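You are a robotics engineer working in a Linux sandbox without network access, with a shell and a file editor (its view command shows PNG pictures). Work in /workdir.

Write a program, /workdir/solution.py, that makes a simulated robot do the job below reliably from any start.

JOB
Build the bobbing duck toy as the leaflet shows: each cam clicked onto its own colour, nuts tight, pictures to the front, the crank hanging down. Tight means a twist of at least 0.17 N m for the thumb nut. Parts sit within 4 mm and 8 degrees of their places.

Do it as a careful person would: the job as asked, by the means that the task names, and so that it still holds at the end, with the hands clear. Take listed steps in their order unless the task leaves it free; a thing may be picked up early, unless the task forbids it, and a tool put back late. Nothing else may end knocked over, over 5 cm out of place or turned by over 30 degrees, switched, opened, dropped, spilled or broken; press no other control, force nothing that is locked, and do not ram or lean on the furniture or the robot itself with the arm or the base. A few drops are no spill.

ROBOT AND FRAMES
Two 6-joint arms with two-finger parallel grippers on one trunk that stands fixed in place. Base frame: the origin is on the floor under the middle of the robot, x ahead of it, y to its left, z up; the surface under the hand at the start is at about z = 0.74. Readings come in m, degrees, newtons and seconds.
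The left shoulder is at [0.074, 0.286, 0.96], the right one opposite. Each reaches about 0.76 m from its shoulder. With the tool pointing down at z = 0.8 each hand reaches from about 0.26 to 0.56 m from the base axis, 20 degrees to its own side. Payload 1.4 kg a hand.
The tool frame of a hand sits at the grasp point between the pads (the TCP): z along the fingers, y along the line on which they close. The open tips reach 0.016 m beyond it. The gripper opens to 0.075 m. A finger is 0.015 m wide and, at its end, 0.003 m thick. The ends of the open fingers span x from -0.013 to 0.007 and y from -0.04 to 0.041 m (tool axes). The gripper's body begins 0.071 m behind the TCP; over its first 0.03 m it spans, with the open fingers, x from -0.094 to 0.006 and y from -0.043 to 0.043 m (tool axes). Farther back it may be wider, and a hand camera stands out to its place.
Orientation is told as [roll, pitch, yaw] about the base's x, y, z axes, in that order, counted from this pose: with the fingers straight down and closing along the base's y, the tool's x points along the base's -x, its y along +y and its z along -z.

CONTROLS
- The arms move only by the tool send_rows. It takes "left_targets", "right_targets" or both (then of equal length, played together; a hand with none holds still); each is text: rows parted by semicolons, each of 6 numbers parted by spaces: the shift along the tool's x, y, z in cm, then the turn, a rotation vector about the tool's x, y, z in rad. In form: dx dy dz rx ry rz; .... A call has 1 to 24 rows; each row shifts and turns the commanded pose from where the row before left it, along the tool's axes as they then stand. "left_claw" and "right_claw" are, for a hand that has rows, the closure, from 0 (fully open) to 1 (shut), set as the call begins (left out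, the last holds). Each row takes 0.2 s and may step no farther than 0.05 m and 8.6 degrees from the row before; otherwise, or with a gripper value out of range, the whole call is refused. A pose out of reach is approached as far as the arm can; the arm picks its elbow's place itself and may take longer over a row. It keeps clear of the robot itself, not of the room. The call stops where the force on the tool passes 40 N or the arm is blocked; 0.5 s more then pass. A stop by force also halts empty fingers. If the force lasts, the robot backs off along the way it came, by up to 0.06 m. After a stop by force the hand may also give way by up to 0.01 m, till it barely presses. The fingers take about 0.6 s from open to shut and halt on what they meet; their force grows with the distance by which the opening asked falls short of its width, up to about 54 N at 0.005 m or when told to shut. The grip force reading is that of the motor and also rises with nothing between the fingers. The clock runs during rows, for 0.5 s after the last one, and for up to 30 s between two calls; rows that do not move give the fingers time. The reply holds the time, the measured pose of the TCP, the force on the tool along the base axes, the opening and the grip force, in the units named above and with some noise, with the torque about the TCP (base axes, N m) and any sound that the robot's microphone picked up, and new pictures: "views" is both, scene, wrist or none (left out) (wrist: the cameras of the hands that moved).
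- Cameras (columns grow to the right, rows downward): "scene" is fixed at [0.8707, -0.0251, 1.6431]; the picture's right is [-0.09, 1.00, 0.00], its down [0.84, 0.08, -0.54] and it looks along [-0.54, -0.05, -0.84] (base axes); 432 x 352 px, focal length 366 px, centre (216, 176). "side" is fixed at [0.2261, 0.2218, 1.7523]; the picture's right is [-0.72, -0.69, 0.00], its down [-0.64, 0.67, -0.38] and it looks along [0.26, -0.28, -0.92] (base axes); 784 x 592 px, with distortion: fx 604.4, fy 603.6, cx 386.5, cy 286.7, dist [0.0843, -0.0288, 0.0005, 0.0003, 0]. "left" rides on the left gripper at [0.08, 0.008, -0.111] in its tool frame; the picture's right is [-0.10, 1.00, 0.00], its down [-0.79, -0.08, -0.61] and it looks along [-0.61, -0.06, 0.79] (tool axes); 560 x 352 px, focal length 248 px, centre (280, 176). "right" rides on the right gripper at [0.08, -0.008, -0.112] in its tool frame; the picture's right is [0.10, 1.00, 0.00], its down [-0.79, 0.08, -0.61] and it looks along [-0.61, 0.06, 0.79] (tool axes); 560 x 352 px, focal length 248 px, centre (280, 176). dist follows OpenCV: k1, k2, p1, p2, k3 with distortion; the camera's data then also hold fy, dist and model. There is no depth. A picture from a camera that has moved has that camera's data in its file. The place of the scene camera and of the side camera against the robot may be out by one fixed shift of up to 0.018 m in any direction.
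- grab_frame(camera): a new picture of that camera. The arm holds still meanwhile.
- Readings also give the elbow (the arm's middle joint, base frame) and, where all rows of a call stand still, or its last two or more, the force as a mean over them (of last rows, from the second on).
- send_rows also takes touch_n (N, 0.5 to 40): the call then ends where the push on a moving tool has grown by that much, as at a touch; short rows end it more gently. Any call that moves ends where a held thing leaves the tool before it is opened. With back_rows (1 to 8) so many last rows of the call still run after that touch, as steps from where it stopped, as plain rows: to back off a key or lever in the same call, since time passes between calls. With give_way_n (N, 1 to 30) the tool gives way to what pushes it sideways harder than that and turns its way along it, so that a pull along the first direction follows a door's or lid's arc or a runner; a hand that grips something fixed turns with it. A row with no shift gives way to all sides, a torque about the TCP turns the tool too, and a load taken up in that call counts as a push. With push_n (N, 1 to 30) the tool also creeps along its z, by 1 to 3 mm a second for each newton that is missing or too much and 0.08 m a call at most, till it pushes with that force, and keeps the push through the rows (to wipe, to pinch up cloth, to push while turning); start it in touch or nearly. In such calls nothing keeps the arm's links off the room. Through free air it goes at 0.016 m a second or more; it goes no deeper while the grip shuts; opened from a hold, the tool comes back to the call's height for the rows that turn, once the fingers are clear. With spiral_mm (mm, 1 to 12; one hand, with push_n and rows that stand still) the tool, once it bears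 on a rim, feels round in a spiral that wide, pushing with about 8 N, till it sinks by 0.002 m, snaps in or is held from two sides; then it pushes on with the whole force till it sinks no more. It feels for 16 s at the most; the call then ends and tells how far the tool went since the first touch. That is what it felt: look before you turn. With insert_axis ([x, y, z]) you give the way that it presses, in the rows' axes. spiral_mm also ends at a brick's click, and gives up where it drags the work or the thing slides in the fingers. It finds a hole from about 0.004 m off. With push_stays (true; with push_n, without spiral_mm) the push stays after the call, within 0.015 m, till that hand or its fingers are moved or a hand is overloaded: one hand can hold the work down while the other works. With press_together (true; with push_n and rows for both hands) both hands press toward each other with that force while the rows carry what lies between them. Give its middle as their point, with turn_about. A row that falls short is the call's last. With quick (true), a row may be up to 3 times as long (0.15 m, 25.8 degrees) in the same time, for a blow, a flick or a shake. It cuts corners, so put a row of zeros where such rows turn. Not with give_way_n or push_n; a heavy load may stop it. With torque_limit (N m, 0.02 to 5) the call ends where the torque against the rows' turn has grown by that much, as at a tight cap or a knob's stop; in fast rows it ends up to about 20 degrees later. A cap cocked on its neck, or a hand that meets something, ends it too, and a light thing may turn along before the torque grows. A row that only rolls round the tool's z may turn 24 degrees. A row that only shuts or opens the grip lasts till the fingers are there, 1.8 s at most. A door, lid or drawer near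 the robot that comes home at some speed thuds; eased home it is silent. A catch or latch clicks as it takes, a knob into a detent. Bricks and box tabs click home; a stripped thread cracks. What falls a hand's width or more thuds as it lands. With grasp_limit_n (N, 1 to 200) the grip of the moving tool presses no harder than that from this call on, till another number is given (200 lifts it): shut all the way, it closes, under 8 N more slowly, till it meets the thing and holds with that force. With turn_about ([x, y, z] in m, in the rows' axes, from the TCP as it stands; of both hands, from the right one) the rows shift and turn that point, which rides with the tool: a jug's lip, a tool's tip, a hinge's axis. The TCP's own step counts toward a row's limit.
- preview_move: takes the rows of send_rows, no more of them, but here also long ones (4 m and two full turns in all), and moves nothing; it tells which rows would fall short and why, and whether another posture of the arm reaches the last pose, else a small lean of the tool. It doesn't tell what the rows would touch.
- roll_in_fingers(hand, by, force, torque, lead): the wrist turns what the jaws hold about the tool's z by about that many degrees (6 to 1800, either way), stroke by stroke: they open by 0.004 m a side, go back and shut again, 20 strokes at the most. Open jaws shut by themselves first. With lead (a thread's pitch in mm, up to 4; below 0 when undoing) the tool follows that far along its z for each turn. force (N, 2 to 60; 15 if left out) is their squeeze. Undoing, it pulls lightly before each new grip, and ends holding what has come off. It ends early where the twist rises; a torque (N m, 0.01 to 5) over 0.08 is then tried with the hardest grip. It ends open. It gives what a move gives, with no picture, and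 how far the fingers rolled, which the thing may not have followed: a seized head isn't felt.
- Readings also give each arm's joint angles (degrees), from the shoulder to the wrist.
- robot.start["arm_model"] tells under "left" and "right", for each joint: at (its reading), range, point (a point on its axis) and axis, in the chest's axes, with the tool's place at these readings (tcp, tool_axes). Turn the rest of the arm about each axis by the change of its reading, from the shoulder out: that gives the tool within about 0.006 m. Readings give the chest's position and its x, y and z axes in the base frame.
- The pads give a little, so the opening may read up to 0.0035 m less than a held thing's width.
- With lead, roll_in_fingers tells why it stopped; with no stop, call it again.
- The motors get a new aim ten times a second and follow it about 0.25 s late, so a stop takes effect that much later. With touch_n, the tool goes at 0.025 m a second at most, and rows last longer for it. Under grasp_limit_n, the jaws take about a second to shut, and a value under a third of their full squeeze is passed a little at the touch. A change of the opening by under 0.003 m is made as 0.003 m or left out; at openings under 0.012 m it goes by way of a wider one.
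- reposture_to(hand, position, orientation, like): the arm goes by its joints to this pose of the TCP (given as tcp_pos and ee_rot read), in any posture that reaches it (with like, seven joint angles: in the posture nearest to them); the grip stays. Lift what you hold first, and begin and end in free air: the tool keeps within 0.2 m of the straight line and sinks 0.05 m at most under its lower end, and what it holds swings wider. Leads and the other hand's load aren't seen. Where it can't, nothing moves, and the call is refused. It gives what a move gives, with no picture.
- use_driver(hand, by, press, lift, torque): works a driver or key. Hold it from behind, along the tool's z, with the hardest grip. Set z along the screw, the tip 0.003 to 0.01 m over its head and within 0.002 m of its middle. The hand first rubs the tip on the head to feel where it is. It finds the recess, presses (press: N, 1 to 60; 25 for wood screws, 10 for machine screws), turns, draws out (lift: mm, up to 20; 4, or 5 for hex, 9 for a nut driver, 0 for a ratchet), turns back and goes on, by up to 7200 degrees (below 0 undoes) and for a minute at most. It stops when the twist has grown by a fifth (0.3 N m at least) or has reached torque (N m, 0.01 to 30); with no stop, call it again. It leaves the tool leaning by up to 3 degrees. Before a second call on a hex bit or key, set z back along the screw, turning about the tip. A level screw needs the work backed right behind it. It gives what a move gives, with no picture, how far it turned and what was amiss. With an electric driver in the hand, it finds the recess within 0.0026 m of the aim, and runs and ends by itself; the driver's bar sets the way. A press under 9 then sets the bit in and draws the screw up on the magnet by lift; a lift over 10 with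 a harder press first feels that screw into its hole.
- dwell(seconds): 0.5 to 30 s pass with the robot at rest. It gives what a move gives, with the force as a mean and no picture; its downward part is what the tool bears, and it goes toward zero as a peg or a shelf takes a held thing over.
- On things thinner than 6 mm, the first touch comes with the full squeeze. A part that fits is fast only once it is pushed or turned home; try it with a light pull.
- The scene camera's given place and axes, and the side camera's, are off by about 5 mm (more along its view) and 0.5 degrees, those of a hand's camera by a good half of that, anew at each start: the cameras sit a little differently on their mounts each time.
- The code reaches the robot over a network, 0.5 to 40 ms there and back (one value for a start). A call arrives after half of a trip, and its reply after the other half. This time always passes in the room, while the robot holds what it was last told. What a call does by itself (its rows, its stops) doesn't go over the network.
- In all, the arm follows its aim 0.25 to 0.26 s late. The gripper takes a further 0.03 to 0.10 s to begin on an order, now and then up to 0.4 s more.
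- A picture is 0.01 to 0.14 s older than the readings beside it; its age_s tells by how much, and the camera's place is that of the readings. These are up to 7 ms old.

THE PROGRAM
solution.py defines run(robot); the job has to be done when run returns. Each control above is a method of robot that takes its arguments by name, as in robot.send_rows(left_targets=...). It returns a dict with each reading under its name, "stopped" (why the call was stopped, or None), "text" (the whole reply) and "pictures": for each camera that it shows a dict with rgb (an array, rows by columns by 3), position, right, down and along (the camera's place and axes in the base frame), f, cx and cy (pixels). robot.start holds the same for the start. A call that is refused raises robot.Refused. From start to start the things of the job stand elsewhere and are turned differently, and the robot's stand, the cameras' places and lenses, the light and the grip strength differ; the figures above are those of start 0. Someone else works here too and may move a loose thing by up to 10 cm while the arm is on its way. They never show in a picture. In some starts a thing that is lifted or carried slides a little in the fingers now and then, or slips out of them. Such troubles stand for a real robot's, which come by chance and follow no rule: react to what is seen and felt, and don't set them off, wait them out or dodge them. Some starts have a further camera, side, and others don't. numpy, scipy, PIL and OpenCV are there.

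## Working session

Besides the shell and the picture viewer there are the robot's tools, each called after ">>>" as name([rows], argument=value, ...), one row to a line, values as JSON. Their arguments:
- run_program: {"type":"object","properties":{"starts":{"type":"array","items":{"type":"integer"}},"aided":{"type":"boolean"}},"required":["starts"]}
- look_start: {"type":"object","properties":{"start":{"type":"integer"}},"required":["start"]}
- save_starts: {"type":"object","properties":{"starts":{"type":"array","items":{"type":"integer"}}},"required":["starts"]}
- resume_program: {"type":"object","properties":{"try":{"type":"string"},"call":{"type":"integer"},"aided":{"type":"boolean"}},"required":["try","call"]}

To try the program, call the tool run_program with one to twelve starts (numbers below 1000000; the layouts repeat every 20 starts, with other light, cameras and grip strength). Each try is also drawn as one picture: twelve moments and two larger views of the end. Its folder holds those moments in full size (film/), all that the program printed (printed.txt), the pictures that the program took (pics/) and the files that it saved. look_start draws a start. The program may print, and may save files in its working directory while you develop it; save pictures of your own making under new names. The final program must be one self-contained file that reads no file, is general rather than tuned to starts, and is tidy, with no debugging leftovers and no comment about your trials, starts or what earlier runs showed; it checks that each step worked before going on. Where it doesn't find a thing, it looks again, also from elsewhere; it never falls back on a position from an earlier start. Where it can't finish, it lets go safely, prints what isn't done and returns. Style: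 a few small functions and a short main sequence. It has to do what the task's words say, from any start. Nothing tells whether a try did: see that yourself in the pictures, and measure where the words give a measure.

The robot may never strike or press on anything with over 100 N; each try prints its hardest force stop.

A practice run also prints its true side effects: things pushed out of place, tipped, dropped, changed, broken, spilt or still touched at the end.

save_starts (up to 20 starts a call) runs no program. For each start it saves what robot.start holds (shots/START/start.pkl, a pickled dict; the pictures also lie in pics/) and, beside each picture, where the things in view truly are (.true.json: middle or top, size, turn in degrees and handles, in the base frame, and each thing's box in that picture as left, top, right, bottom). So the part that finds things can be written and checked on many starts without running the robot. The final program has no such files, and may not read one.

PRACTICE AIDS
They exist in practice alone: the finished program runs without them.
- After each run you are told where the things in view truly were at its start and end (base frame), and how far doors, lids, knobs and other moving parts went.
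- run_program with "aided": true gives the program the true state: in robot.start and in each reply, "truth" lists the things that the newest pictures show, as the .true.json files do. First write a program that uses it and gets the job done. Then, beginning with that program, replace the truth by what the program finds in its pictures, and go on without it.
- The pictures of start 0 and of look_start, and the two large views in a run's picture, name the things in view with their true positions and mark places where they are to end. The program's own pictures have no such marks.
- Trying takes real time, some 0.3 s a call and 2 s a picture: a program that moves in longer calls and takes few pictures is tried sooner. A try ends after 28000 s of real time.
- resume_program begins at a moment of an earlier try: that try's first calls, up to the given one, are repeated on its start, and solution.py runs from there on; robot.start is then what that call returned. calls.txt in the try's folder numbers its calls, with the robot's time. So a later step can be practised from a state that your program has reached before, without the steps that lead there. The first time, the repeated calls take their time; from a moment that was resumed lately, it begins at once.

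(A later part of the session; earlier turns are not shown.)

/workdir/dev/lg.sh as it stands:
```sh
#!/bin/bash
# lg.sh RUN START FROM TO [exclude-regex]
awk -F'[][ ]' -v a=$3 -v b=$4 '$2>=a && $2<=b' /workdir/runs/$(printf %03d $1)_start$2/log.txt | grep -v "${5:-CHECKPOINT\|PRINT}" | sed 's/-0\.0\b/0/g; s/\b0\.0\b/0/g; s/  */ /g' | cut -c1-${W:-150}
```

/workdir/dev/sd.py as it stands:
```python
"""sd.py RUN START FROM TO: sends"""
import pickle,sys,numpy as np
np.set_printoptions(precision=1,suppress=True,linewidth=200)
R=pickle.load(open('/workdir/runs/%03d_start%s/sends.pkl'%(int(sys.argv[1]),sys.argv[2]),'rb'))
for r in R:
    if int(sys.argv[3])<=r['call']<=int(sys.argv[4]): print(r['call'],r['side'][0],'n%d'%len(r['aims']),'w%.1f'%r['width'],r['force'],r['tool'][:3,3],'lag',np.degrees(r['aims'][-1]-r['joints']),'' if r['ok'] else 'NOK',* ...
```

>>> run_program(starts=[107,103])

```text
start 107: the program ran to its end; ended at 86 s after 71 calls; force stops 0; side effects: none; picture: runs/047_start107/film.png
truly, at the start (base frame, m): side cheek middle [0.484, 0.21, 0.792], turned -90.0 degrees; side cheek middle [0.484, 0.11, 0.792], turned -90.0 degrees; crankshaft middle [0.479, -0.11, 0.778], turned -90.0 degrees; pond deck middle [0.224, -0.11, 0.757], turned -90.0 degrees; push rod middle [0.484, -0.32, 0.789], turned -90.0 degrees; rod duck middle [0.309, -0.3, 0.765], turned -67.0 degrees; push rod middle [0.484, -0.38, 0.789], turned -90.0 degrees; rod duck middle [0.332, -0.368, 0.765], turned -89.0 degrees; push rod middle [0.484, -0.44, 0.789], turned -90.0 degrees; rod duck middle [0.324, -0.453, 0.765], turned -90.0 degrees; teal wave crest middle [0.349, 0.18, 0.767], turned -90.0 degrees; blue wave crest middle [0.414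, 0.18, 0.772], turned -90.0 degrees; bulrush middle [0.279, 0.225, 0.793], turned -90.0 degrees; bulrush middle [0.279, 0.095, 0.793], turned -90.0 degrees; card frog middle [0.279, 0.16, 0.774], turned -90.0 degrees; red cam middle [0.409, -0.445, 0.765], turned -90.0 degrees
truly, at the end (base frame, m): side cheek middle [0.484, 0.21, 0.792], turned -90.0 degrees; side cheek middle [0.484, 0.11, 0.792], turned -90.0 degrees; crankshaft middle [0.479, -0.11, 0.778], turned -90.0 degrees; pond deck middle [0.234, -0.109, 0.757], turned -90.0 degrees; push rod middle [0.484, -0.32, 0.789], turned -90.0 degrees; rod duck middle [0.309, -0.3, 0.765], turned -67.0 degrees; push rod middle [0.484, -0.38, 0.789], turned -90.0 degrees; rod duck middle [0.332, -0.368, 0.765], turned -89.0 degrees; push rod middle [0.484, -0.44, 0.789], turned -90.0 degrees; rod duck middle [0.324, -0.453, 0.765], turned -90.0 degrees; teal wave crest middle [0.349, 0.18, 0.767], turned -90.0 degrees; blue wave crest middle [0.414, 0.18, 0.772], turned -90.0 degrees; bulrush middle [0.279, 0.225, 0.793], turned -90.0 degrees; bulrush middle [0.279, 0.095, 0.793], turned -90.0 degrees; card frog middle [0.279, 0.16, 0.774], turned -90.0 degrees; red cam middle [0.409, -0.445, 0.765], turned -90.0 degrees

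start 103: the program ran to its end; ended at 59 s after 31 calls; force stops 0; side effects: none; picture: runs/047_start103/film.png
truly, at the start (base frame, m): side cheek middle [0.484, 0.41, 0.792], turned -90.0 degrees; side cheek middle [0.484, 0.31, 0.792], turned -90.0 degrees; crankshaft middle [0.479, 0.089, 0.778], turned -90.0 degrees; pond deck middle [0.224, 0.09, 0.757], turned -90.0 degrees; push rod middle [0.484, -0.12, 0.789], turned -90.0 degrees; rod duck middle [0.324, -0.109, 0.765], turned -90.0 degrees; push rod middle [0.484, -0.18, 0.789], turned -90.0 degrees; rod duck middle [0.341, -0.183, 0.765], turned -36.0 degrees; push rod middle [0.484, -0.24, 0.789], turned -90.0 degrees; rod duck middle [0.314, -0.243, 0.765], turned 145.0 degrees; teal wave crest middle [0.349, 0.38, 0.767], turned -90.0 degrees; blue wave crest middle [0.414, 0.38, 0.772], turned -90.0 degrees; bulrush middle [0.279, 0.425, 0.793], turned -90.0 degrees; bulrush middle [0.279, 0.295, 0.793], turned -90.0 degrees; card frog middle [0.279, 0.36, 0.774], turned -90.0 degrees; red cam middle [0.409, -0.245, 0.765], turned -90.0 degrees
truly, at the end (base frame, m): side cheek middle [0.484, 0.41, 0.792], turned -90.0 degrees; side cheek middle [0.484, 0.31, 0.792], turned -90.0 degrees; crankshaft middle [0.479, 0.09, 0.778], turned -90.0 degrees; pond deck middle [0.228, 0.09, 0.757], turned -90.0 degrees; push rod middle [0.484, -0.12, 0.789], turned -90.0 degrees; rod duck middle [0.324, -0.109, 0.765], turned -90.0 degrees; push rod middle [0.484, -0.18, 0.789], turned -90.0 degrees; rod duck middle [0.341, -0.183, 0.765], turned -36.0 degrees; push rod middle [0.484, -0.24, 0.789], turned -90.0 degrees; rod duck middle [0.314, -0.243, 0.765], turned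 145.0 degrees; teal wave crest middle [0.349, 0.38, 0.767], turned -90.0 degrees; blue wave crest middle [0.414, 0.38, 0.772], turned -90.0 degrees; bulrush middle [0.279, 0.425, 0.793], turned -90.0 degrees; bulrush middle [0.279, 0.295, 0.793], turned -90.0 degrees; card frog middle [0.279, 0.36, 0.774], turned -90.0 degrees; red cam middle [0.409, -0.245, 0.765], turned -90.0 degrees
```

```bash
cd /workdir; for s in 107 103; do W=200 bash dev/lg.sh 47 $s 8 60 | grep -v '^ *[~^]'; python3 dev/sd.py 47 $s 13 24; done
```

```text
[8 18] LOOK 2 r (11.5 17.5 -1.2 | -1.9 1.7 -1.6) 0.89/882 0.99/367 0.99/392 
[8 18] draw_out (-135.0 0 0 | 0 0 0)
[11 26] LOOK 3 r (0.1 -1.5 0.1 | -0.5 -0.6 0.4) 0.97/231 1.00/41 0.98/414 
[14 28] LOOK 4 r (0 0.2 0.2 | 0 -0.1 0) 0.98/224 1.00/23 0.98/427 
[19 34] draw_out -> (-117.9 0 0 | 0 0 0)
[19 34] draw_out (-117.9 0 0 | 0 0 0)
[19 34] draw_out -> (-117.9 0 0 | 0 0 0)
[22 39] LOOK 5 r (-1.3 -0.9 -0.7 | -0.1 0.3 -0.1) 0.89/296 0.90/105 0.99/343 
[22 39] fit pond deck NO 0.31/411 (0 0 0 | 0 0 0) s0
[22 39] fit pond deck ok 0.95/380 (-12.7 -0.7 0.4 | -0.1 0 0.3) s3
[24 41] SHORT ["right hand out of reach, approached as far as the arm can: row 3 (row 3: the arm would meet the robot's body; short by 0.006 m and 0 degrees)"]
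[27 44] LOOK 6 r (0 -0.3 0.1 | 0 0 -0.1) 0.93/285 0.89/111 0.98/336 
[27 44] fit pond deck ok 0.94/418 (0 0.1 0 | 0 0 0) s0
[28 45] SHORT ["right hand out of reach, approached as far as the arm can: row 2 (row 2: the arm would meet the robot's body; short by 0.004 m and 0 degrees)"]
[31 47] SHORT ["right hand out of reach, approached as far as the arm can: row 1 (row 1: the arm would meet the robot's body; short by 0.024 m and 1.0 degrees)"]
[34 49] SHORT ["right hand out of reach, approached as far as the arm can: row 1 (row 1: the arm would meet the robot's body; short by 0.023 m and 2.0 degrees)"]
[37 51] SHORT ["right hand out of reach, approached as far as the arm can: row 1 (row 1: the arm would meet the robot's body; short by 0.025 m and 2.0 degrees)"]
[39 53] SHORT ["right hand out of reach, approached as far as the arm can: row 1 (row 1: the arm would meet the robot's body; short by 0.024 m and 2.0 degrees)"]
[41 54] SHORT ["right hand out of reach, approached as far as the arm can: row 1 (row 1: the arm would meet the robot's body; short by 0.024 m and 2.0 degrees)"]
[43 56] SHORT ["right hand out of reach, approached as far as the arm can: row 1 (row 1: the arm would meet the robot's body; short by 0.023 m and 2.0 degrees)"]
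[44 56] TROUBLE the right hand did not get to its grip
[44 56] draw_out (-130.6 -0.6 0.4 | -0.1 0 0.2)
[48 62] LOOK 7 r (1.3 1.0 0.1 | 0.2 -0.3 0.2) 0.99/240 1.00/48 0.97/416 
[50 64] LOOK 8 r (-0.2 0.1 0.1 | 0 0 0) 0.98/220 1.00/15 0.99/426 
[55 70] draw_out -> (-108.8 -0.6 0.4 | -0.1 0 0.2)
[58 74] LOOK 9 r (-1.2 -0.6 -0.6 | -0.1 0.2 0) 0.80/348 0.88/107 0.99/325 
[58 74] fit pond deck NO 0.28/413 (0 0 0 | 0 0 0) s0
[58 74] fit pond deck ok 0.95/386 (-16.5 1.0 -0.1 | 0.1 0.4 -0.8) s3
13 r n3 w0.0 [0.4, 0.0, -0.8] [-129.5   -0.5   35.5] lag [-0.   0.4  0.4 -0.3  0.5 -0. ] 
14 r n1 w0.0 [-0.1, 0.1, 1.3] [-129.4   -0.6   35.4] lag [-0.   0.4  0.4 -0.3  0.6  0. ]  wrist
15 r n3 w0.0 [0.2, 1.2, 4.9] [-125.8    3.2   30.9] lag [-0.1  1.1  0.4 -2.2 -0.1  0.5] 
16 r n3 w0.0 [-3.6, -1.1, 3.0] [-119.     1.1   30.4] lag [-0.6  0.9 -0.4 -2.9 -1.7  1.1] 
17 r n3 w0.0 [-4.8, -0.2, 5.2] [-111.3    0.7   30.6] lag [-0.7  0.5 -0.5 -6.3 -2.7  1.5] 
18 r n1 w0.0 [-1.9, -0.9, 0.7] [-112.4    1.1   31. ] lag [ 0.  -0.  -0.  -0.2 -0.2  0.1] 
19 r n6 w0.0 [-0.2, 0.5, -2.0] [-113.1    1.    61. ] lag [-0.1 -0.7 -0.3  0.   0.1 -0. ] 
20 r n3 w65.9 [-0.4, -0.2, -0.6] [-113.     1.    60.9] lag [ 0.  -0.  -0.  -0.   0.1 -0. ]  0.12117177097203724
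21 r n9 w65.9 [1.8, 0.9, 0.0] [-117.1    0.6   48.6] lag [ 0.3 -0.1  0.1  0.1 -0.3 -0.2] 
22 r n1 w65.9 [1.4, 1.1, -0.5] [-117.2    0.6   48.6] lag [ 0.3 -0.1  0.1  0.1 -0.3 -0.2]  wrist
23 r n1 w65.9 [2.9, 3.0, -1.3] [-129.     0.1   48.5] lag [ 0.7 -1.1  0.7 -0.3 -0.7 -0.9] 
[8 20] LOOK 2 r (-11.2 -5.1 1.7 | 1.7 -2.5 -0.3) 0.85/644 0.99/153 0.98/394 
[8 20] draw_out (-135.0 0 0 | 0 0 0)
[12 32] LOOK 3 l (1.4 -3.0 -0.9 | -0.7 -0.4 0.1) 0.92/238 0.00/0 1.00/426 
[15 35] LOOK 4 l (-0.2 -0.5 -0.1 | 0 -0.1 -0.1) 0.95/244 0.00/0 1.00/437 
[20 41] draw_out -> (-117.4 0 0 | 0 0 0)
[20 41] draw_out (-117.4 0 0 | 0 0 0)
[20 41] draw_out -> (-117.4 0 0 | 0 0 0)
[23 45] LOOK 5 l (-1.2 1.5 -0.7 | 0.3 0.3 0) 0.87/333 0.93/69 1.00/341 
[23 45] fit pond deck NO 0.31/434 (0 0 0 | 0 0 0) s0
[23 45] fit pond deck ok 0.96/394 (-14.0 0 0.1 | 0.1 0 0.2) s3
[26 50] LOOK 6 l (0.5 0.1 0.4 | 0 0 0) 0.91/244 0.89/56 0.97/347 
[26 50] fit pond deck ok 0.92/464 (-0.1 0 0 | 0 0 0) s0
[28 53] GRIPPED (-131.5 0 0.1 | 0.1 0 0.2) 57.4
[31 59] END real 56 cpu 5
13 l n1 w0.0 [-3.0, 2.5, 0.5] [-129.2   -0.9   45.6] lag [ 0.3  0.5 -0.2  0.3  0.4 -0. ] 
14 l n3 w0.0 [0.8, 0.6, 1.6] [-131.     1.3   35.9] lag [-0.   0.6  0.2 -0.3  0.4  0.1] 
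15 l n1 w0.0 [0.9, -0.4, 1.6] [-131.1    1.3   35.9] lag [-0.   0.6  0.1 -0.3  0.4  0.1]  wrist
16 l n3 w0.0 [-2.4, 1.3, 5.1] [-127.9   -1.2   30.2] lag [ 0.1  0.9  0.3 -2.4  0.3 -0.5] 
17 l n3 w0.0 [-3.2, 1.9, 3.2] [-117.5    0.4   30.1] lag [ 0.5  1.  -0.5 -2.7  1.2 -0.9] 
18 l n3 w0.0 [-3.7, 0.2, 4.5] [-111.    -0.5   30.5] lag [ 0.7  0.7 -0.4 -5.9  2.8 -1.2] 
19 l n1 w0.0 [-0.5, -0.1, 0.9] [-112.    -0.4   30.9] lag [ 0.  -0.   0.  -0.1  0.2 -0.1] 
20 l n6 w0.0 [-0.7, -0.1, -1.6] [-112.5   -0.2   59.8] lag [ 0.1 -0.8 -0.4  0.4  0.   0.1] 
21 l n3 w66.0 [1.2, -1.7, -0.1] [-112.5   -0.3   60.2] lag [0.  0.1 0.  0.  0.  0.1]  0.12117177097203724
22 l n9 w66.0 [1.5, -2.0, -0.6] [-116.9    0.1   48.4] lag [-0.3 -0.4  0.4 -0.3  0.4  0.2] 
23 l n1 w66.0 [1.1, -1.5, -0.9] [-116.9    0.1   48.4] lag [-0.3 -0.4  0.4 -0.3  0.4  0.2]  wrist
24 l n1 w66.0 [1.9, -2.9, -1.5] [-132.3    1.    49. ] lag [-0.4 -0.7  0.4 -0.6  0.5  0.6] 
```

```bash
cd /workdir && wc -l src/* && cat src/70_handling.py
```

```text
    16 src/00_head.py
   132 src/10_geometry.py
   217 src/20_model.py
   103 src/30_vision.py
   104 src/31_edges.py
   163 src/32_fit.py
   143 src/35_search.py
   104 src/40_kinematics.py
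   228 src/45_hand.py
    58 src/50_planning.py
   298 src/60_bench.py
   159 src/65_plans.py
   172 src/70_handling.py
   154 src/75_fastening.py
   153 src/90_main.py
  2204 total
# ------------------------------------------------------------------ handling

HOVER, HOME, ROOMY_DECK = 2.5, 1.8, -116
PECKS = np.array([(0, 0), (0, 0), (1.3, 0), (-1.3, 0), (0, 0.9), (0, -0.9), (2.6, 0), (-2.6, 0), (0, 0), (1.3, 1.3), (-1.3, -1.3),
                  (1.3, -1.3), (-1.3, 1.3), (3.9, 0), (-3.9, 0), (0, 2), (0, -2)])
ENTRIES = {"shaft": 8, "cam": 6.5, **dict.fromkeys(CARDS, 4)}
PUSHES = {"cam": (3, 6), "nut": (4,), "cheek": (8, 15, 22), "duck": (4, 8, 15), **dict.fromkeys(CARDS, (2,))}


def approach(bench, hand, target, watch, gap):
    """Comes to within a gap of a target, which may shift with each look."""
    way = bench.come_near(hand, target())
    length = np.linalg.norm(way)
    watch(bench.look(hand))
    hand.settle(shifted(target(), way), within=2.5, tries=3)
    for left in [length / 2] * int(length > 50) + [min(gap, length)]:
        hand.line(shifted(target(), way * left / max(length, 1)), 8)
        watch(bench.look(hand))


def close_in(hand, target):
    """Settles the open fingers round something that they are to grip."""
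    for tries in (3, 1, 1, 1):
        hand.settle(target, within=1.1, tries=tries)
        if np.linalg.norm(hand.miss(target, PAD)[0]) < 3.5:
            return
    raise Trouble(f"the {hand.side} hand did not get to its grip")


def grip(bench, part, plan):
    """Shuts the fingers on a part, having made sure, where it is in sight, that it lies as it was thought to."""
    hand = plan.hand

    def watch(view):
        if part.mounted:
            bench.find_in_play(view, part)
        elif view.shows([part], 25) and not bench.confirm(view, part):
            if not bench.search(view, part):
                part.lose(plan.grasp)
            raise Trouble(f"the {part.name} is not where it was")

    hand.set_opening(plan.opening)
    approach(bench, hand, lambda: part.pose @ plan.grasp, watch, 5)
    hand.line(part.pose @ plan.grasp, 3)
    close_in(hand, part.pose @ plan.grasp)
    hand.set_opening(0)
    if not max(plan.width - 4.5, 0.3) < hand.width < plan.width + 2:
        hand.set_opening(plan.opening)
        part.lose(plan.grasp)
        raise Trouble(f"the {part.name} was missed")
    hand.hold(part, plan.grasp)


def take(bench, part, plan):
    grip(bench, part, plan)
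    plan.hand.line(shifted(plan.hand.tool(), 22 * Z), 5)


def draw_out(bench, deck):
    """Slides the deck away from the robot's stand under the tips of the shut fingers, if there is no room to grip it."""
    way = ROOMY_DECK - deck.pose[0, 3]
    if way < 5 or Planner(bench, deck).rate_taking(deck.pose).any():
        return
    top = apply(deck.pose, (DECK_TOP - DECK_BOTTOM) * Z)
    tools = [pose(top, turn(Y, 20) @ turn(Z, heading) @ POINTING_DOWN) @ pose(-TIP) for heading in (90, -90)]
    hand, tool = max(itertools.product(bench.hands, tools), key=lambda pair: pair[0].leeway(pair[1]))
    hand.set_opening(0)
    approach(bench, hand, lambda: tool, lambda view: None, 5)
    hand.push(tool, -5 * Z, TIP)
    for pull in range(0, 16, 3):
        hand.push(shifted(tool, way * X), pull * X - 5 * Z, TIP)
        if hand.miss(shifted(tool, way * X), TIP)[0][0] < 2:
            break
    hand.relax()
    deck.pose = shifted(deck.pose, -hand.miss(tool, TIP)[0][0] * X)
    hand.line(shifted(hand.tool(), 30 * Z), 6)


def press(hand, place, force, rocking=(0, 0, 0)):
    """Pushes the held part on its way into a place, and tells how far it still has to go."""
    part, tip = hand.held, inverse(hand.grasp)[:3, 3]
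    way = -place.body.pose[:3, 2]
    target = pose(part.pose[:3, 3] + way * np.clip(place.height(part), 0, 8), place.pose()[:3, :3])
    hand.push(nudged(target, np.r_[0, 0, 0, np.radians(rocking)]) @ hand.grasp, force * way, tip)
    return place.height(part)


def within_reach(hand, place, relief):
    """Whether the hand has reach and room to lower its part into a place."""
    tools = [place.pose(height) @ hand.grasp for height in (place.depth + HOVER, max(place.depth - 12, 0))]
    return all(hand.leeway(tool) > 0 and relief.clearance(apply(tool, gripper_cloud(round(hand.width)))) > 0 for tool in tools)


def tilted_seat(bench, hand, place):
    """A cam's seat as the cam comes at it: tilted, so that one foot finds the side of the seat first."""
    relief, angle = bench.relief(hand.held), bench.shaft_angle(place.body)
    tilts = np.array([10, -10, -16, 16, 22, 28]) * (-1 if angle > -8 else 1)
    for tilt in (*tilts, -angle):
        offset = pose(rotation=turn(Y, tilt)) @ pose(-(0.5 * np.sign(tilt) + 0.087 * tilt) * X)
        seat = Place(Body("seat", None, place.body.pose @ offset), place.offset, place.depth)
        if within_reach(hand, seat, relief):
            break
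    return seat


def hook_on(bench, hand, seat, place, aside):
    """Lowers a tilted cam until both feet are past the top of its seat, and rights it as far as the hand can."""
    hand.line(seat.pose(place.depth - 9.4, aside) @ hand.grasp, 0.8)
    if seat.height(hand.held) > place.depth - 4:
        return False
    relief = bench.relief(hand.held)
    for angle in np.linspace(bench.shaft_angle(place.body), bench.shaft_angle(seat.body), 5):
        bench.turn_shaft(place.body, angle)
        if within_reach(hand, place, relief):
            break
    hand.line(place.pose(place.depth - 12.4, aside) @ hand.grasp, 1.2)
    return True


def slide_in(hand, place, aside):
    """Lowers the held part from over its place, and pushes it home if it has entered."""
    part = hand.held
    entered = max(place.depth - ENTRIES.get(part.kind, 5.5), HOME)
    if place.height(part) > entered:
        hand.line(place.pose(entered - 2, aside) @ hand.grasp, 3)
    if place.height(part) > entered and press(hand, place, 2) > entered:
        return not place.depth
    height, before = place.height(part), np.inf
    while height > HOME and before - height > 4:
        hand.line(place.pose(max(height - 14, -3), aside) @ hand.grasp, 3)
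        height, before = place.height(part), height
    for force in PUSHES.get(part.kind, (4, 8)):
        for rocking in ((0, 0, 0), (0, 1.5, 0), (0, -1.5, 0), (1.5, 0, 0), (-1.5, 0, 0)):
            if press(hand, place, force, rocking) < HOME:
                return True
    return part.kind in CARDS


def put(bench, hand, place):
    """Brings the held part to a place and into it, feeling round for the way in."""
    onto_shaft = hand.held.kind == "cam" and place.depth > 0

    def watch(view):
        if onto_shaft:
            bench.find_shaft(view, place.body)
        elif isinstance(place.body, Part):
            bench.find_in_play(view, place.body)

    def entry():
        return tilted_seat(bench, hand, place) if onto_shaft else place

    def over(aside=(0, 0)):
        return entry().pose(place.depth + HOVER + 0.6 * onto_shaft, aside) @ hand.grasp

    approach(bench, hand, over, watch, 1)
    across = (inverse(place.body.pose) @ hand.tool())[:2, 1]
    for peck in PECKS @ [(across[1], -across[0]), across] / np.linalg.norm(across):
        aside = peck * ((0.2, 0.6) if onto_shaft else 1)
        hand.settle(over(aside), inverse(hand.grasp)[:3, 3])
        if (not onto_shaft or hook_on(bench, hand, entry(), place, aside)) and slide_in(hand, place, aside):
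            return
        hand.line(shifted(hand.tool(), hand.held.pose[:3, 2] * (place.depth + HOVER + 1.5 - place.height(hand.held))), 3)
        watch(bench.look(hand))
    raise Trouble(f"the {hand.held.name} does not go in")


def let_go(bench, hand):
    """Opens the fingers and draws back."""
    hand.relax()
    hand.held = None
    hand.set_opening(hand.width + 1 + PARTING)
    hand.line(bench.way_out(hand, hand.tool(), bench.relief()), 6)
```

```bash
cd /workdir && cat src/90_main.py && cat exp/e21.py
```

```text
# ------------------------------------------------------------- main sequence

SURVEY = [(x, side * y, 0) for side in (-1, 1)
          for x, y in ((-140, 270), (-50, 270), (-140, 170), (-140, 340), (-60, 350), (0, 120), (-100, 20), (10, 0), (60, 270))]
FAILURES = (Trouble, np.linalg.LinAlgError)


def views(bench, points, headings=(0,), leans=(5, 25), offset=(50, 0, 130)):
    """Views of one point after another, each by the nearer hand that reaches over it."""
    for point, heading in itertools.product(points, headings):
        across = apply(bench.calibration.kit, point)[1]
        for lean, hand in itertools.product(leans, sorted(bench.hands, key=lambda hand: -SIDE[hand.side] * across)):
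            tool = pose(point, turn(Z, heading) @ turn(Y, -lean)) @ pose(offset, POINTING_DOWN)
            if hand.leeway(tool) > 0 and hand.allowed(tool, hand.cloud()) and not hand.held:
                bench.come_near(hand, tool)
                yield bench.look(hand)
                break


def close_views(bench, part, headings=(0, 40, -40)):
    return views(bench, [apply(part.pose, part.middle)], headings, (25, 10, 40), (10, 0, 90))


def find(bench, parts):
    """Looks for parts where they were last seen, and then all over the mat."""
    hints = [part.last_seen[:3, 3] * (1, 1, 0) for part in parts if part.last_seen is not None]
    headings = np.roll((-60, 0, 60), -sum(part.losses for part in parts))
    for view in itertools.chain(views(bench, hints, headings), views(bench, SURVEY)):
        for part in sorted(parts, key=lambda part: part.kind == "nut"):
            if part.pose is None:
                bench.search(view, part)
        if all(part.pose is not None for part in parts):
            return True
    return False


def examine(bench, part):
    """Searches for a loose part anew in a view of its broad side, where its outline tells how it lies."""
    for _ in range(3):
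        facing = part.pose[:3, :3] @ part.broad_side
        headings = sorted(range(-90, 91, 15), key=lambda heading: abs(heading) / 200 - abs(facing @ turn(Z, heading) @ X))
        view = next(close_views(bench, part, headings), None)
        if not view or not bench.search(view, part) or abs(facing @ part.pose[:3, :3] @ part.broad_side) > 0.85:
            return


def check_mounted(bench, hand, part):
    """Counts a part as mounted if a view bears that out; otherwise it is where it was last seen, or lost.

    The first view is from where the hand is, unless that would see a card edge on.
    """
    part.mounted, astray = True, None
    part.pose = part.pose if part.kind == "nut" else part.home()
    for view in itertools.chain([] if part.kind in CARDS else [bench.look(hand)], close_views(bench, part)):
        if part.kind == "cam":
            bench.find_shaft(view, part.parent)
        expected = part.pose
        if bench.confirm(view, part, SLACK.get(part.kind, SETTLED), level(part, DISTURBED)):
            if part.is_home():
                part.pose = part.pose if part.kind in ("shaft", "nut") else expected
                return
            part.pose, astray = expected, part.pose
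    part.lose()
    part.pose = astray


def carry(bench, part):
    """Moves a part into its place, or to a spot from which it can be taken there."""
    if part.pose is None:
        if not find(bench, [part]):
            raise Trouble(f"the {part.name} was not found")
        part.mounted = part.is_home() and (part.tight or part.kind != "cam")
        if part.mounted:
            return
    if part.is_loose() and not bench.holder(part):
        examine(bench, part)
    if part.kind == "deck" and not bench.holder(part):
        draw_out(bench, part)
    if part.parent in bench.parts and part.kind != "cam":
        bench.centre(part.parent)
    plan = Planner(bench, part).plan()
    hand, place = plan.hand, plan.place
    if not hand.held:
        take(bench, part, plan)
    put(bench, hand, place)
    if plan.last and part.kind == "cam":
        snap_on(bench, hand, place)
    if plan.last and part.kind == "duck":
        straighten(bench, hand, place)
    let_go(bench, hand)
    if plan.last:
        check_mounted(bench, hand, part)
    else:
        part.pose = place.pose() if place.depth else settled(part, part.pose)


def persevere(robot, step, done, tries):
    """Repeats a step, each time from what is known by then, until it is done."""
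    for _ in range(tries):
        try:
            step()
        except (*FAILURES, robot.Refused) as trouble:
            print(f"Trying again: {trouble}.")
        else:
            if done():
                return True
    return False


def get_bearings(bench):
    left, right = bench.hands
    for hand, other in ((left, right), (right, left)):
        bench.park(other)
        bench.find_kit(hand)
    find(bench, [part for part in bench.parts if part.pose is None])


def clear_hands(bench):
    for hand in bench.hands:
        if hand.held:
            (let_go if hand.held.mounted else set_down)(bench, hand)
        bench.park(hand)


def set_down(bench, hand):
    """Lowers what a hand holds onto a free spot of the mat, however it hangs, and lets it go."""
    part, relief = hand.held, bench.relief(hand.held)
    points = apply(hand.tool(), hand.cloud())
    shifts = [np.r_[spot, 1] - np.r_[part.pose[:2, 3], points[:, 2].min()] for spot in relief.free_spots()]
    shift = max(shifts, key=lambda shift: (hand.leeway(shifted(hand.tool(), shift)) > 0, relief.clearance(points + shift + 14 * Z)))
    target = shifted(hand.tool(), shift)
    bench.come_near(hand, target)
    hand.line(target, 4, touch_n=8)
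    let_go(bench, hand)
    part.lose()


def run(robot):
    bench = Bench(robot)
    shaft = next(part for part in bench.parts if part.kind == "shaft")
    going = persevere(robot, lambda: get_bearings(bench), lambda: True, 3)
    for part in bench.parts:
        if going and part.kind == "deck":
            persevere(robot, lambda: hang_crank(bench, shaft, 3), lambda: True, 2)
        going = going and persevere(robot, lambda: carry(bench, part), lambda: part.mounted, 10)
        if part.kind == "nut":
            going = going and persevere(robot, lambda: tighten(bench, part), lambda: part.tight, 5)
    hanging = going and persevere(robot, lambda: hang_crank(bench, shaft, 5), lambda: True, 2)
    for duck in (part for part in bench.parts if going and part.kind == "duck"):
        persevere(robot, lambda: true_up(bench, duck) if duck.mounted else carry(bench, duck), lambda: duck.tight, 3)
    persevere(robot, lambda: clear_hands(bench), lambda: True, 3)
    undone = [part.name for part in bench.parts if not part.mounted or part.kind == "nut" and not part.tight] + ["the hanging crank"] * (not hanging)
    print("Not done: " + ", ".join(undone) if undone else "The toy is built.")
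def experiment(robot):
    bench = Bench(robot); left, right = bench.hands
    for hand, other in ((left, right), (right, left)):
        bench.park(other); bench.find_kit(hand)
    deck = part(bench, 'pond deck'); real = Planner.rate_taking
    Planner.rate_taking = lambda self, place, least_room=1: np.zeros(3)
    draw_out(bench, deck)
    Planner.rate_taking = real
    for k in range(3):
        try:
            if deck.pose is None: find(bench, [deck])
            draw_out(bench, deck)
            plan = Planner(bench, deck).plan()
            grip(bench, deck, plan); log('GRIPPED', p6(deck.pose), plan.hand.width); let_go(bench, plan.hand); break
        except Trouble as t: log('TROUBLE', t)
```

```bash
cd /workdir && cat src/65_plans.py
```

```text
# --------------------------------------------------------------------- plans

PARTING = 5.0
ANGLES = range(0, 360, 5)
LEANS = (0, 1, -1, 2, -2)
SLACKS = (0, 1, 2.5)


def opening_for(width):
    return min(width + 14, 66)


class Place:
    """Where a part is to be put: a pose that rides on a body, and how far the part slides in there."""

    def __init__(self, body, offset, depth, merit=1.0):
        self.body, self.offset, self.depth, self.merit = body, offset, depth, merit

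    def pose(self, height=0.0, aside=(0, 0)):
        return self.body.pose @ pose((*aside, height)) @ self.offset

    def height(self, part):
        return (inverse(self.body.pose) @ part.pose)[2, 3] - self.offset[2, 3]


def goals(part):
    """Where a part is let go: cards before the toy are only set in, leaning away from it, and nuts on their thread."""
    if part.kind in ("bulrush", "frog"):
        return [Place(part.parent, part.goal @ pose(height * Z) @ tilted(-TAB * Z, -lean), TAB - height, merit)
                for height, lean, merit in ((6, 3, 1.0), (8, 7, 0.8), (10, 10, 0.5))]
    short = THREAD * (part.kind == "nut")
    return [Place(part.parent, shifted(home, short * Z), part.depth - short) for home in part.homes()]


class Plan:
    """One move of a part: the hand, its pose on the part, how wide it shuts and opens, the place, and if that is the goal."""

    def __init__(self, hand, grasp, width, opening, place, last):
        self.hand, self.grasp, self.width, self.opening, self.place, self.last = hand, grasp, width, opening, place, last


def rings(part, grips):
    """For each grip and either way round: a grasp to turn about its closing line, width, opening, cost and merit."""
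    for (rank, (point, closing, width)), sign in itertools.product(enumerate(grips + part.makeshift), (1, -1)):
        across = sign * np.array(closing, float)
        along = (across * across[2] - Z) / np.linalg.norm(across * across[2] - Z)
        pads = pose(point, np.c_[np.cross(across, along), across, along])
        x, y, z = apply(inverse(pads), cloud_of(part.shape)).T
        opening = opening_for(max(width, 2 * np.abs(y[np.hypot(x, z) < 25]).max()))
        yield pads @ pose(-PAD), width, opening, 2 * min(rank, 3) * (part.kind != "nut"), 1 if rank < len(grips) else 0.3


class Planner:
    """Rates all the ways in which either hand can hold a part, and finds a way for it to its goal."""

    def __init__(self, bench, part, grips=None):
        self.bench, self.part, self.holder, self.slack = bench, part, bench.holder(part), 0
        self.surroundings = bench.relief(part, bench.mat)
        grasps = [(grasp @ tilted(PAD, angle) @ pose(-shallow * Z), width, opening, cost + 1.5 * shallow, merit)
                  for grasp, width, opening, cost, merit in rings(part, grips or part.grips)
                  for shallow in ((0,) if part.kind == "deck" else (0, 3.5)) for angle in ANGLES]
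        if self.holder:
            width = self.holder.held_width + 1
            merit = min(grasps, key=lambda grasp: abs(grasp[1] - width))[-1]
            grasps[:0] = [(self.holder.grasp @ tilted(PAD, angle), width, opening_for(width), 0, merit) for angle in ANGLES]
        self.grasps, self.widths, self.openings, self.costs, self.merits = (np.array(column) for column in zip(*grasps))

    def rate(self, place, openings, rise, least_room=1, most_lean=63):
        """For each hand and grasp, how much reach and room there is with the part in a pose: from nought to one."""
        tools = place @ self.grasps
        leeway = np.min([[hand.leeway(shifted(tools, lift * Z)) for hand in self.bench.hands] for lift in (0, rise)], axis=0)
        lean = np.degrees(np.arccos(-tools[:, 2, 2].clip(-1, 1)))
        possible = (leeway > -self.slack) & (lean < most_lean)
        room, least_room = np.zeros(possible.shape), max(least_room - self.slack, 0)
        for i in np.flatnonzero(possible.any(0)):
            points = gripper_cloud(round(openings[i]))
            room[:, i] = self.surroundings.clearance(apply(tools[i], points))
            if room[0, i] >= least_room and (self.bench.calibration.kit @ tools[i])[0, 3] < SHELF_FRONT + 200:
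                possible[:, i] &= [hand.allowed(tools[i], points, self.slack) for hand in self.bench.hands]
        rating = 20 + leeway.clip(-3, 8) + 7.5 * np.sqrt(room.clip(0, 5) / 5) + 0.15 * room - 0.06 * lean - self.costs
        return rating / 38 * self.merits * (possible & (room >= least_room))

    def rate_taking(self, place, least_room=1):
        return self.rate(place, self.openings, 25, least_room)

    def rate_putting(self, place):
        if not place.depth:
            return self.rate(place.pose(), self.widths + PARTING, 8, 3)
        rating = self.rate(place.pose(), self.widths + PARTING, place.depth + 8, most_lean=35 if self.part.kind == "cam" else 63)
        for tilt in (-20, -10, 10) if self.part.kind == "cam" else ():
            entering = place.body.pose @ pose(rotation=turn(Y, tilt)) @ pose((place.depth - 10) * Z) @ place.offset
            rating *= np.where(self.rate(entering, self.widths, 15) > 0, 1, 0.6)
        return rating * place.merit * (self.merits == 1)

    def rate_dropping(self, place):
        """As for putting, but a stout part may also be let go leaning a little: ratings for each of its leans."""
        ratings = self.rate_putting(place).reshape(2, -1, len(ANGLES))
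        leans = LEANS if self.part.kind in ("cam", "duck", "nut") else LEANS[:1]
        return np.array([np.roll(ratings, -steps, 2).reshape(2, -1) * 0.7 ** abs(steps) for steps in leans])

    def leaning(self, place, hand, i):
        """A place on the mat, leaning as far as a grasp needs it to."""
        level = i - i % len(ANGLES) + (i + LEANS[self.rate_dropping(place)[:, hand, i].argmax()]) % len(ANGLES)
        offset = place.offset @ self.grasps[level] @ inverse(self.grasps[i])
        return Place(place.body, shifted(offset, -apply(offset, self.part.shape.corners)[:, 2].min() * Z), 0)

    def mat_stops(self):
        """The places on the mat where the part could be put down no less upright than it is, and squarely if that will do."""
        rests = [rest for rest in resting_poses(self.part) if rest[2, 2] > self.part.pose[2, 2] - 0.7
                 and (abs(rest[2, 2] - round(rest[2, 2])) < 0.002 or self.slack == SLACKS[-1])]
        for spot, rest, yaw in itertools.product(self.surroundings.free_spots(), rests, range(0, 360, 30)):
            place = Place(self.bench.mat, pose((*spot, 0), turn(Z, yaw)) @ rest, 0)
            if self.surroundings.clearance(apply(place.pose(), cloud_of(self.part.shape)) * (1, 1, 0) + 14 * Z) >= ROOMY:
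                yield place

    def stops(self):
        """Where the part could be taken anew: a cheek in the other one's slot; what came in a rack on the mat only if need be."""
        twins = [twin for twin in self.bench.parts if twin.kind == self.part.kind == "cheek" and twin is not self.part]
        places = [place for twin in twins if not twin.mounted for place in goals(twin)]
        places += self.mat_stops() if self.part.is_loose() or self.slack == SLACKS[-1] else []
        return [(place, self.rate_taking(place.pose(), 3), self.rate_dropping(place).max(0)) for place in places]

    def rate_starting(self):
        """How well each hand can have the part in each grasp to begin with, for each of its symmetries."""
        if self.holder:
            starts = np.zeros((1, 2, len(self.grasps)))
            starts[0, self.bench.hands.index(self.holder), 0] = 1
            return starts
        poses = np.array([self.part.pose @ symmetry for symmetry in self.part.symmetries])
        starts = np.array([self.rate_taking(place) for place in poses])
        for tool in self.part.vain_tries:
            alike = np.einsum("snij,ij->sn", (poses[:, None] @ self.grasps)[..., :3, :3], tool[:3, :3]) > 2.7
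            starts *= np.where(alike, 0.5, 1)[:, None]
        return starts

    def first_move(self):
        """The first move of the shortest way to the goal, if there is one."""
        starts, ends, stops = self.rate_starting(), [(place, self.rate_putting(place)) for place in goals(self.part)], None
        for count in range(5):
            if count:
                stops = stops or self.stops()
                onward = np.max([rating for _, rating in ends], axis=0)
                ends = [(place, putting * (taking * onward).max()) for place, taking, putting in stops] or ends
            ratings = np.array([starts.max(0) * rating for _, rating in ends])
            if ratings.max() > 0:
                end, hand, i = np.unravel_index(ratings.argmax(), ratings.shape)
                self.part.pose = self.part.pose @ self.part.symmetries[starts[:, hand, i].argmax()]
                place = ends[end][0] if ends[end][0].depth else self.leaning(ends[end][0], hand, i)
                return Plan(self.bench.hands[hand], self.grasps[i], self.widths[i], self.openings[i], place, count == 0)
        return None

    def plan(self):
        """Makes do with ever less room and reach until there is a way."""
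        for self.slack in SLACKS:
            if plan := self.first_move():
                return plan
        if not self.holder and self.part.is_loose():
            self.part.lose()
        raise Trouble(f"no way was found to carry the {self.part.name}")
```

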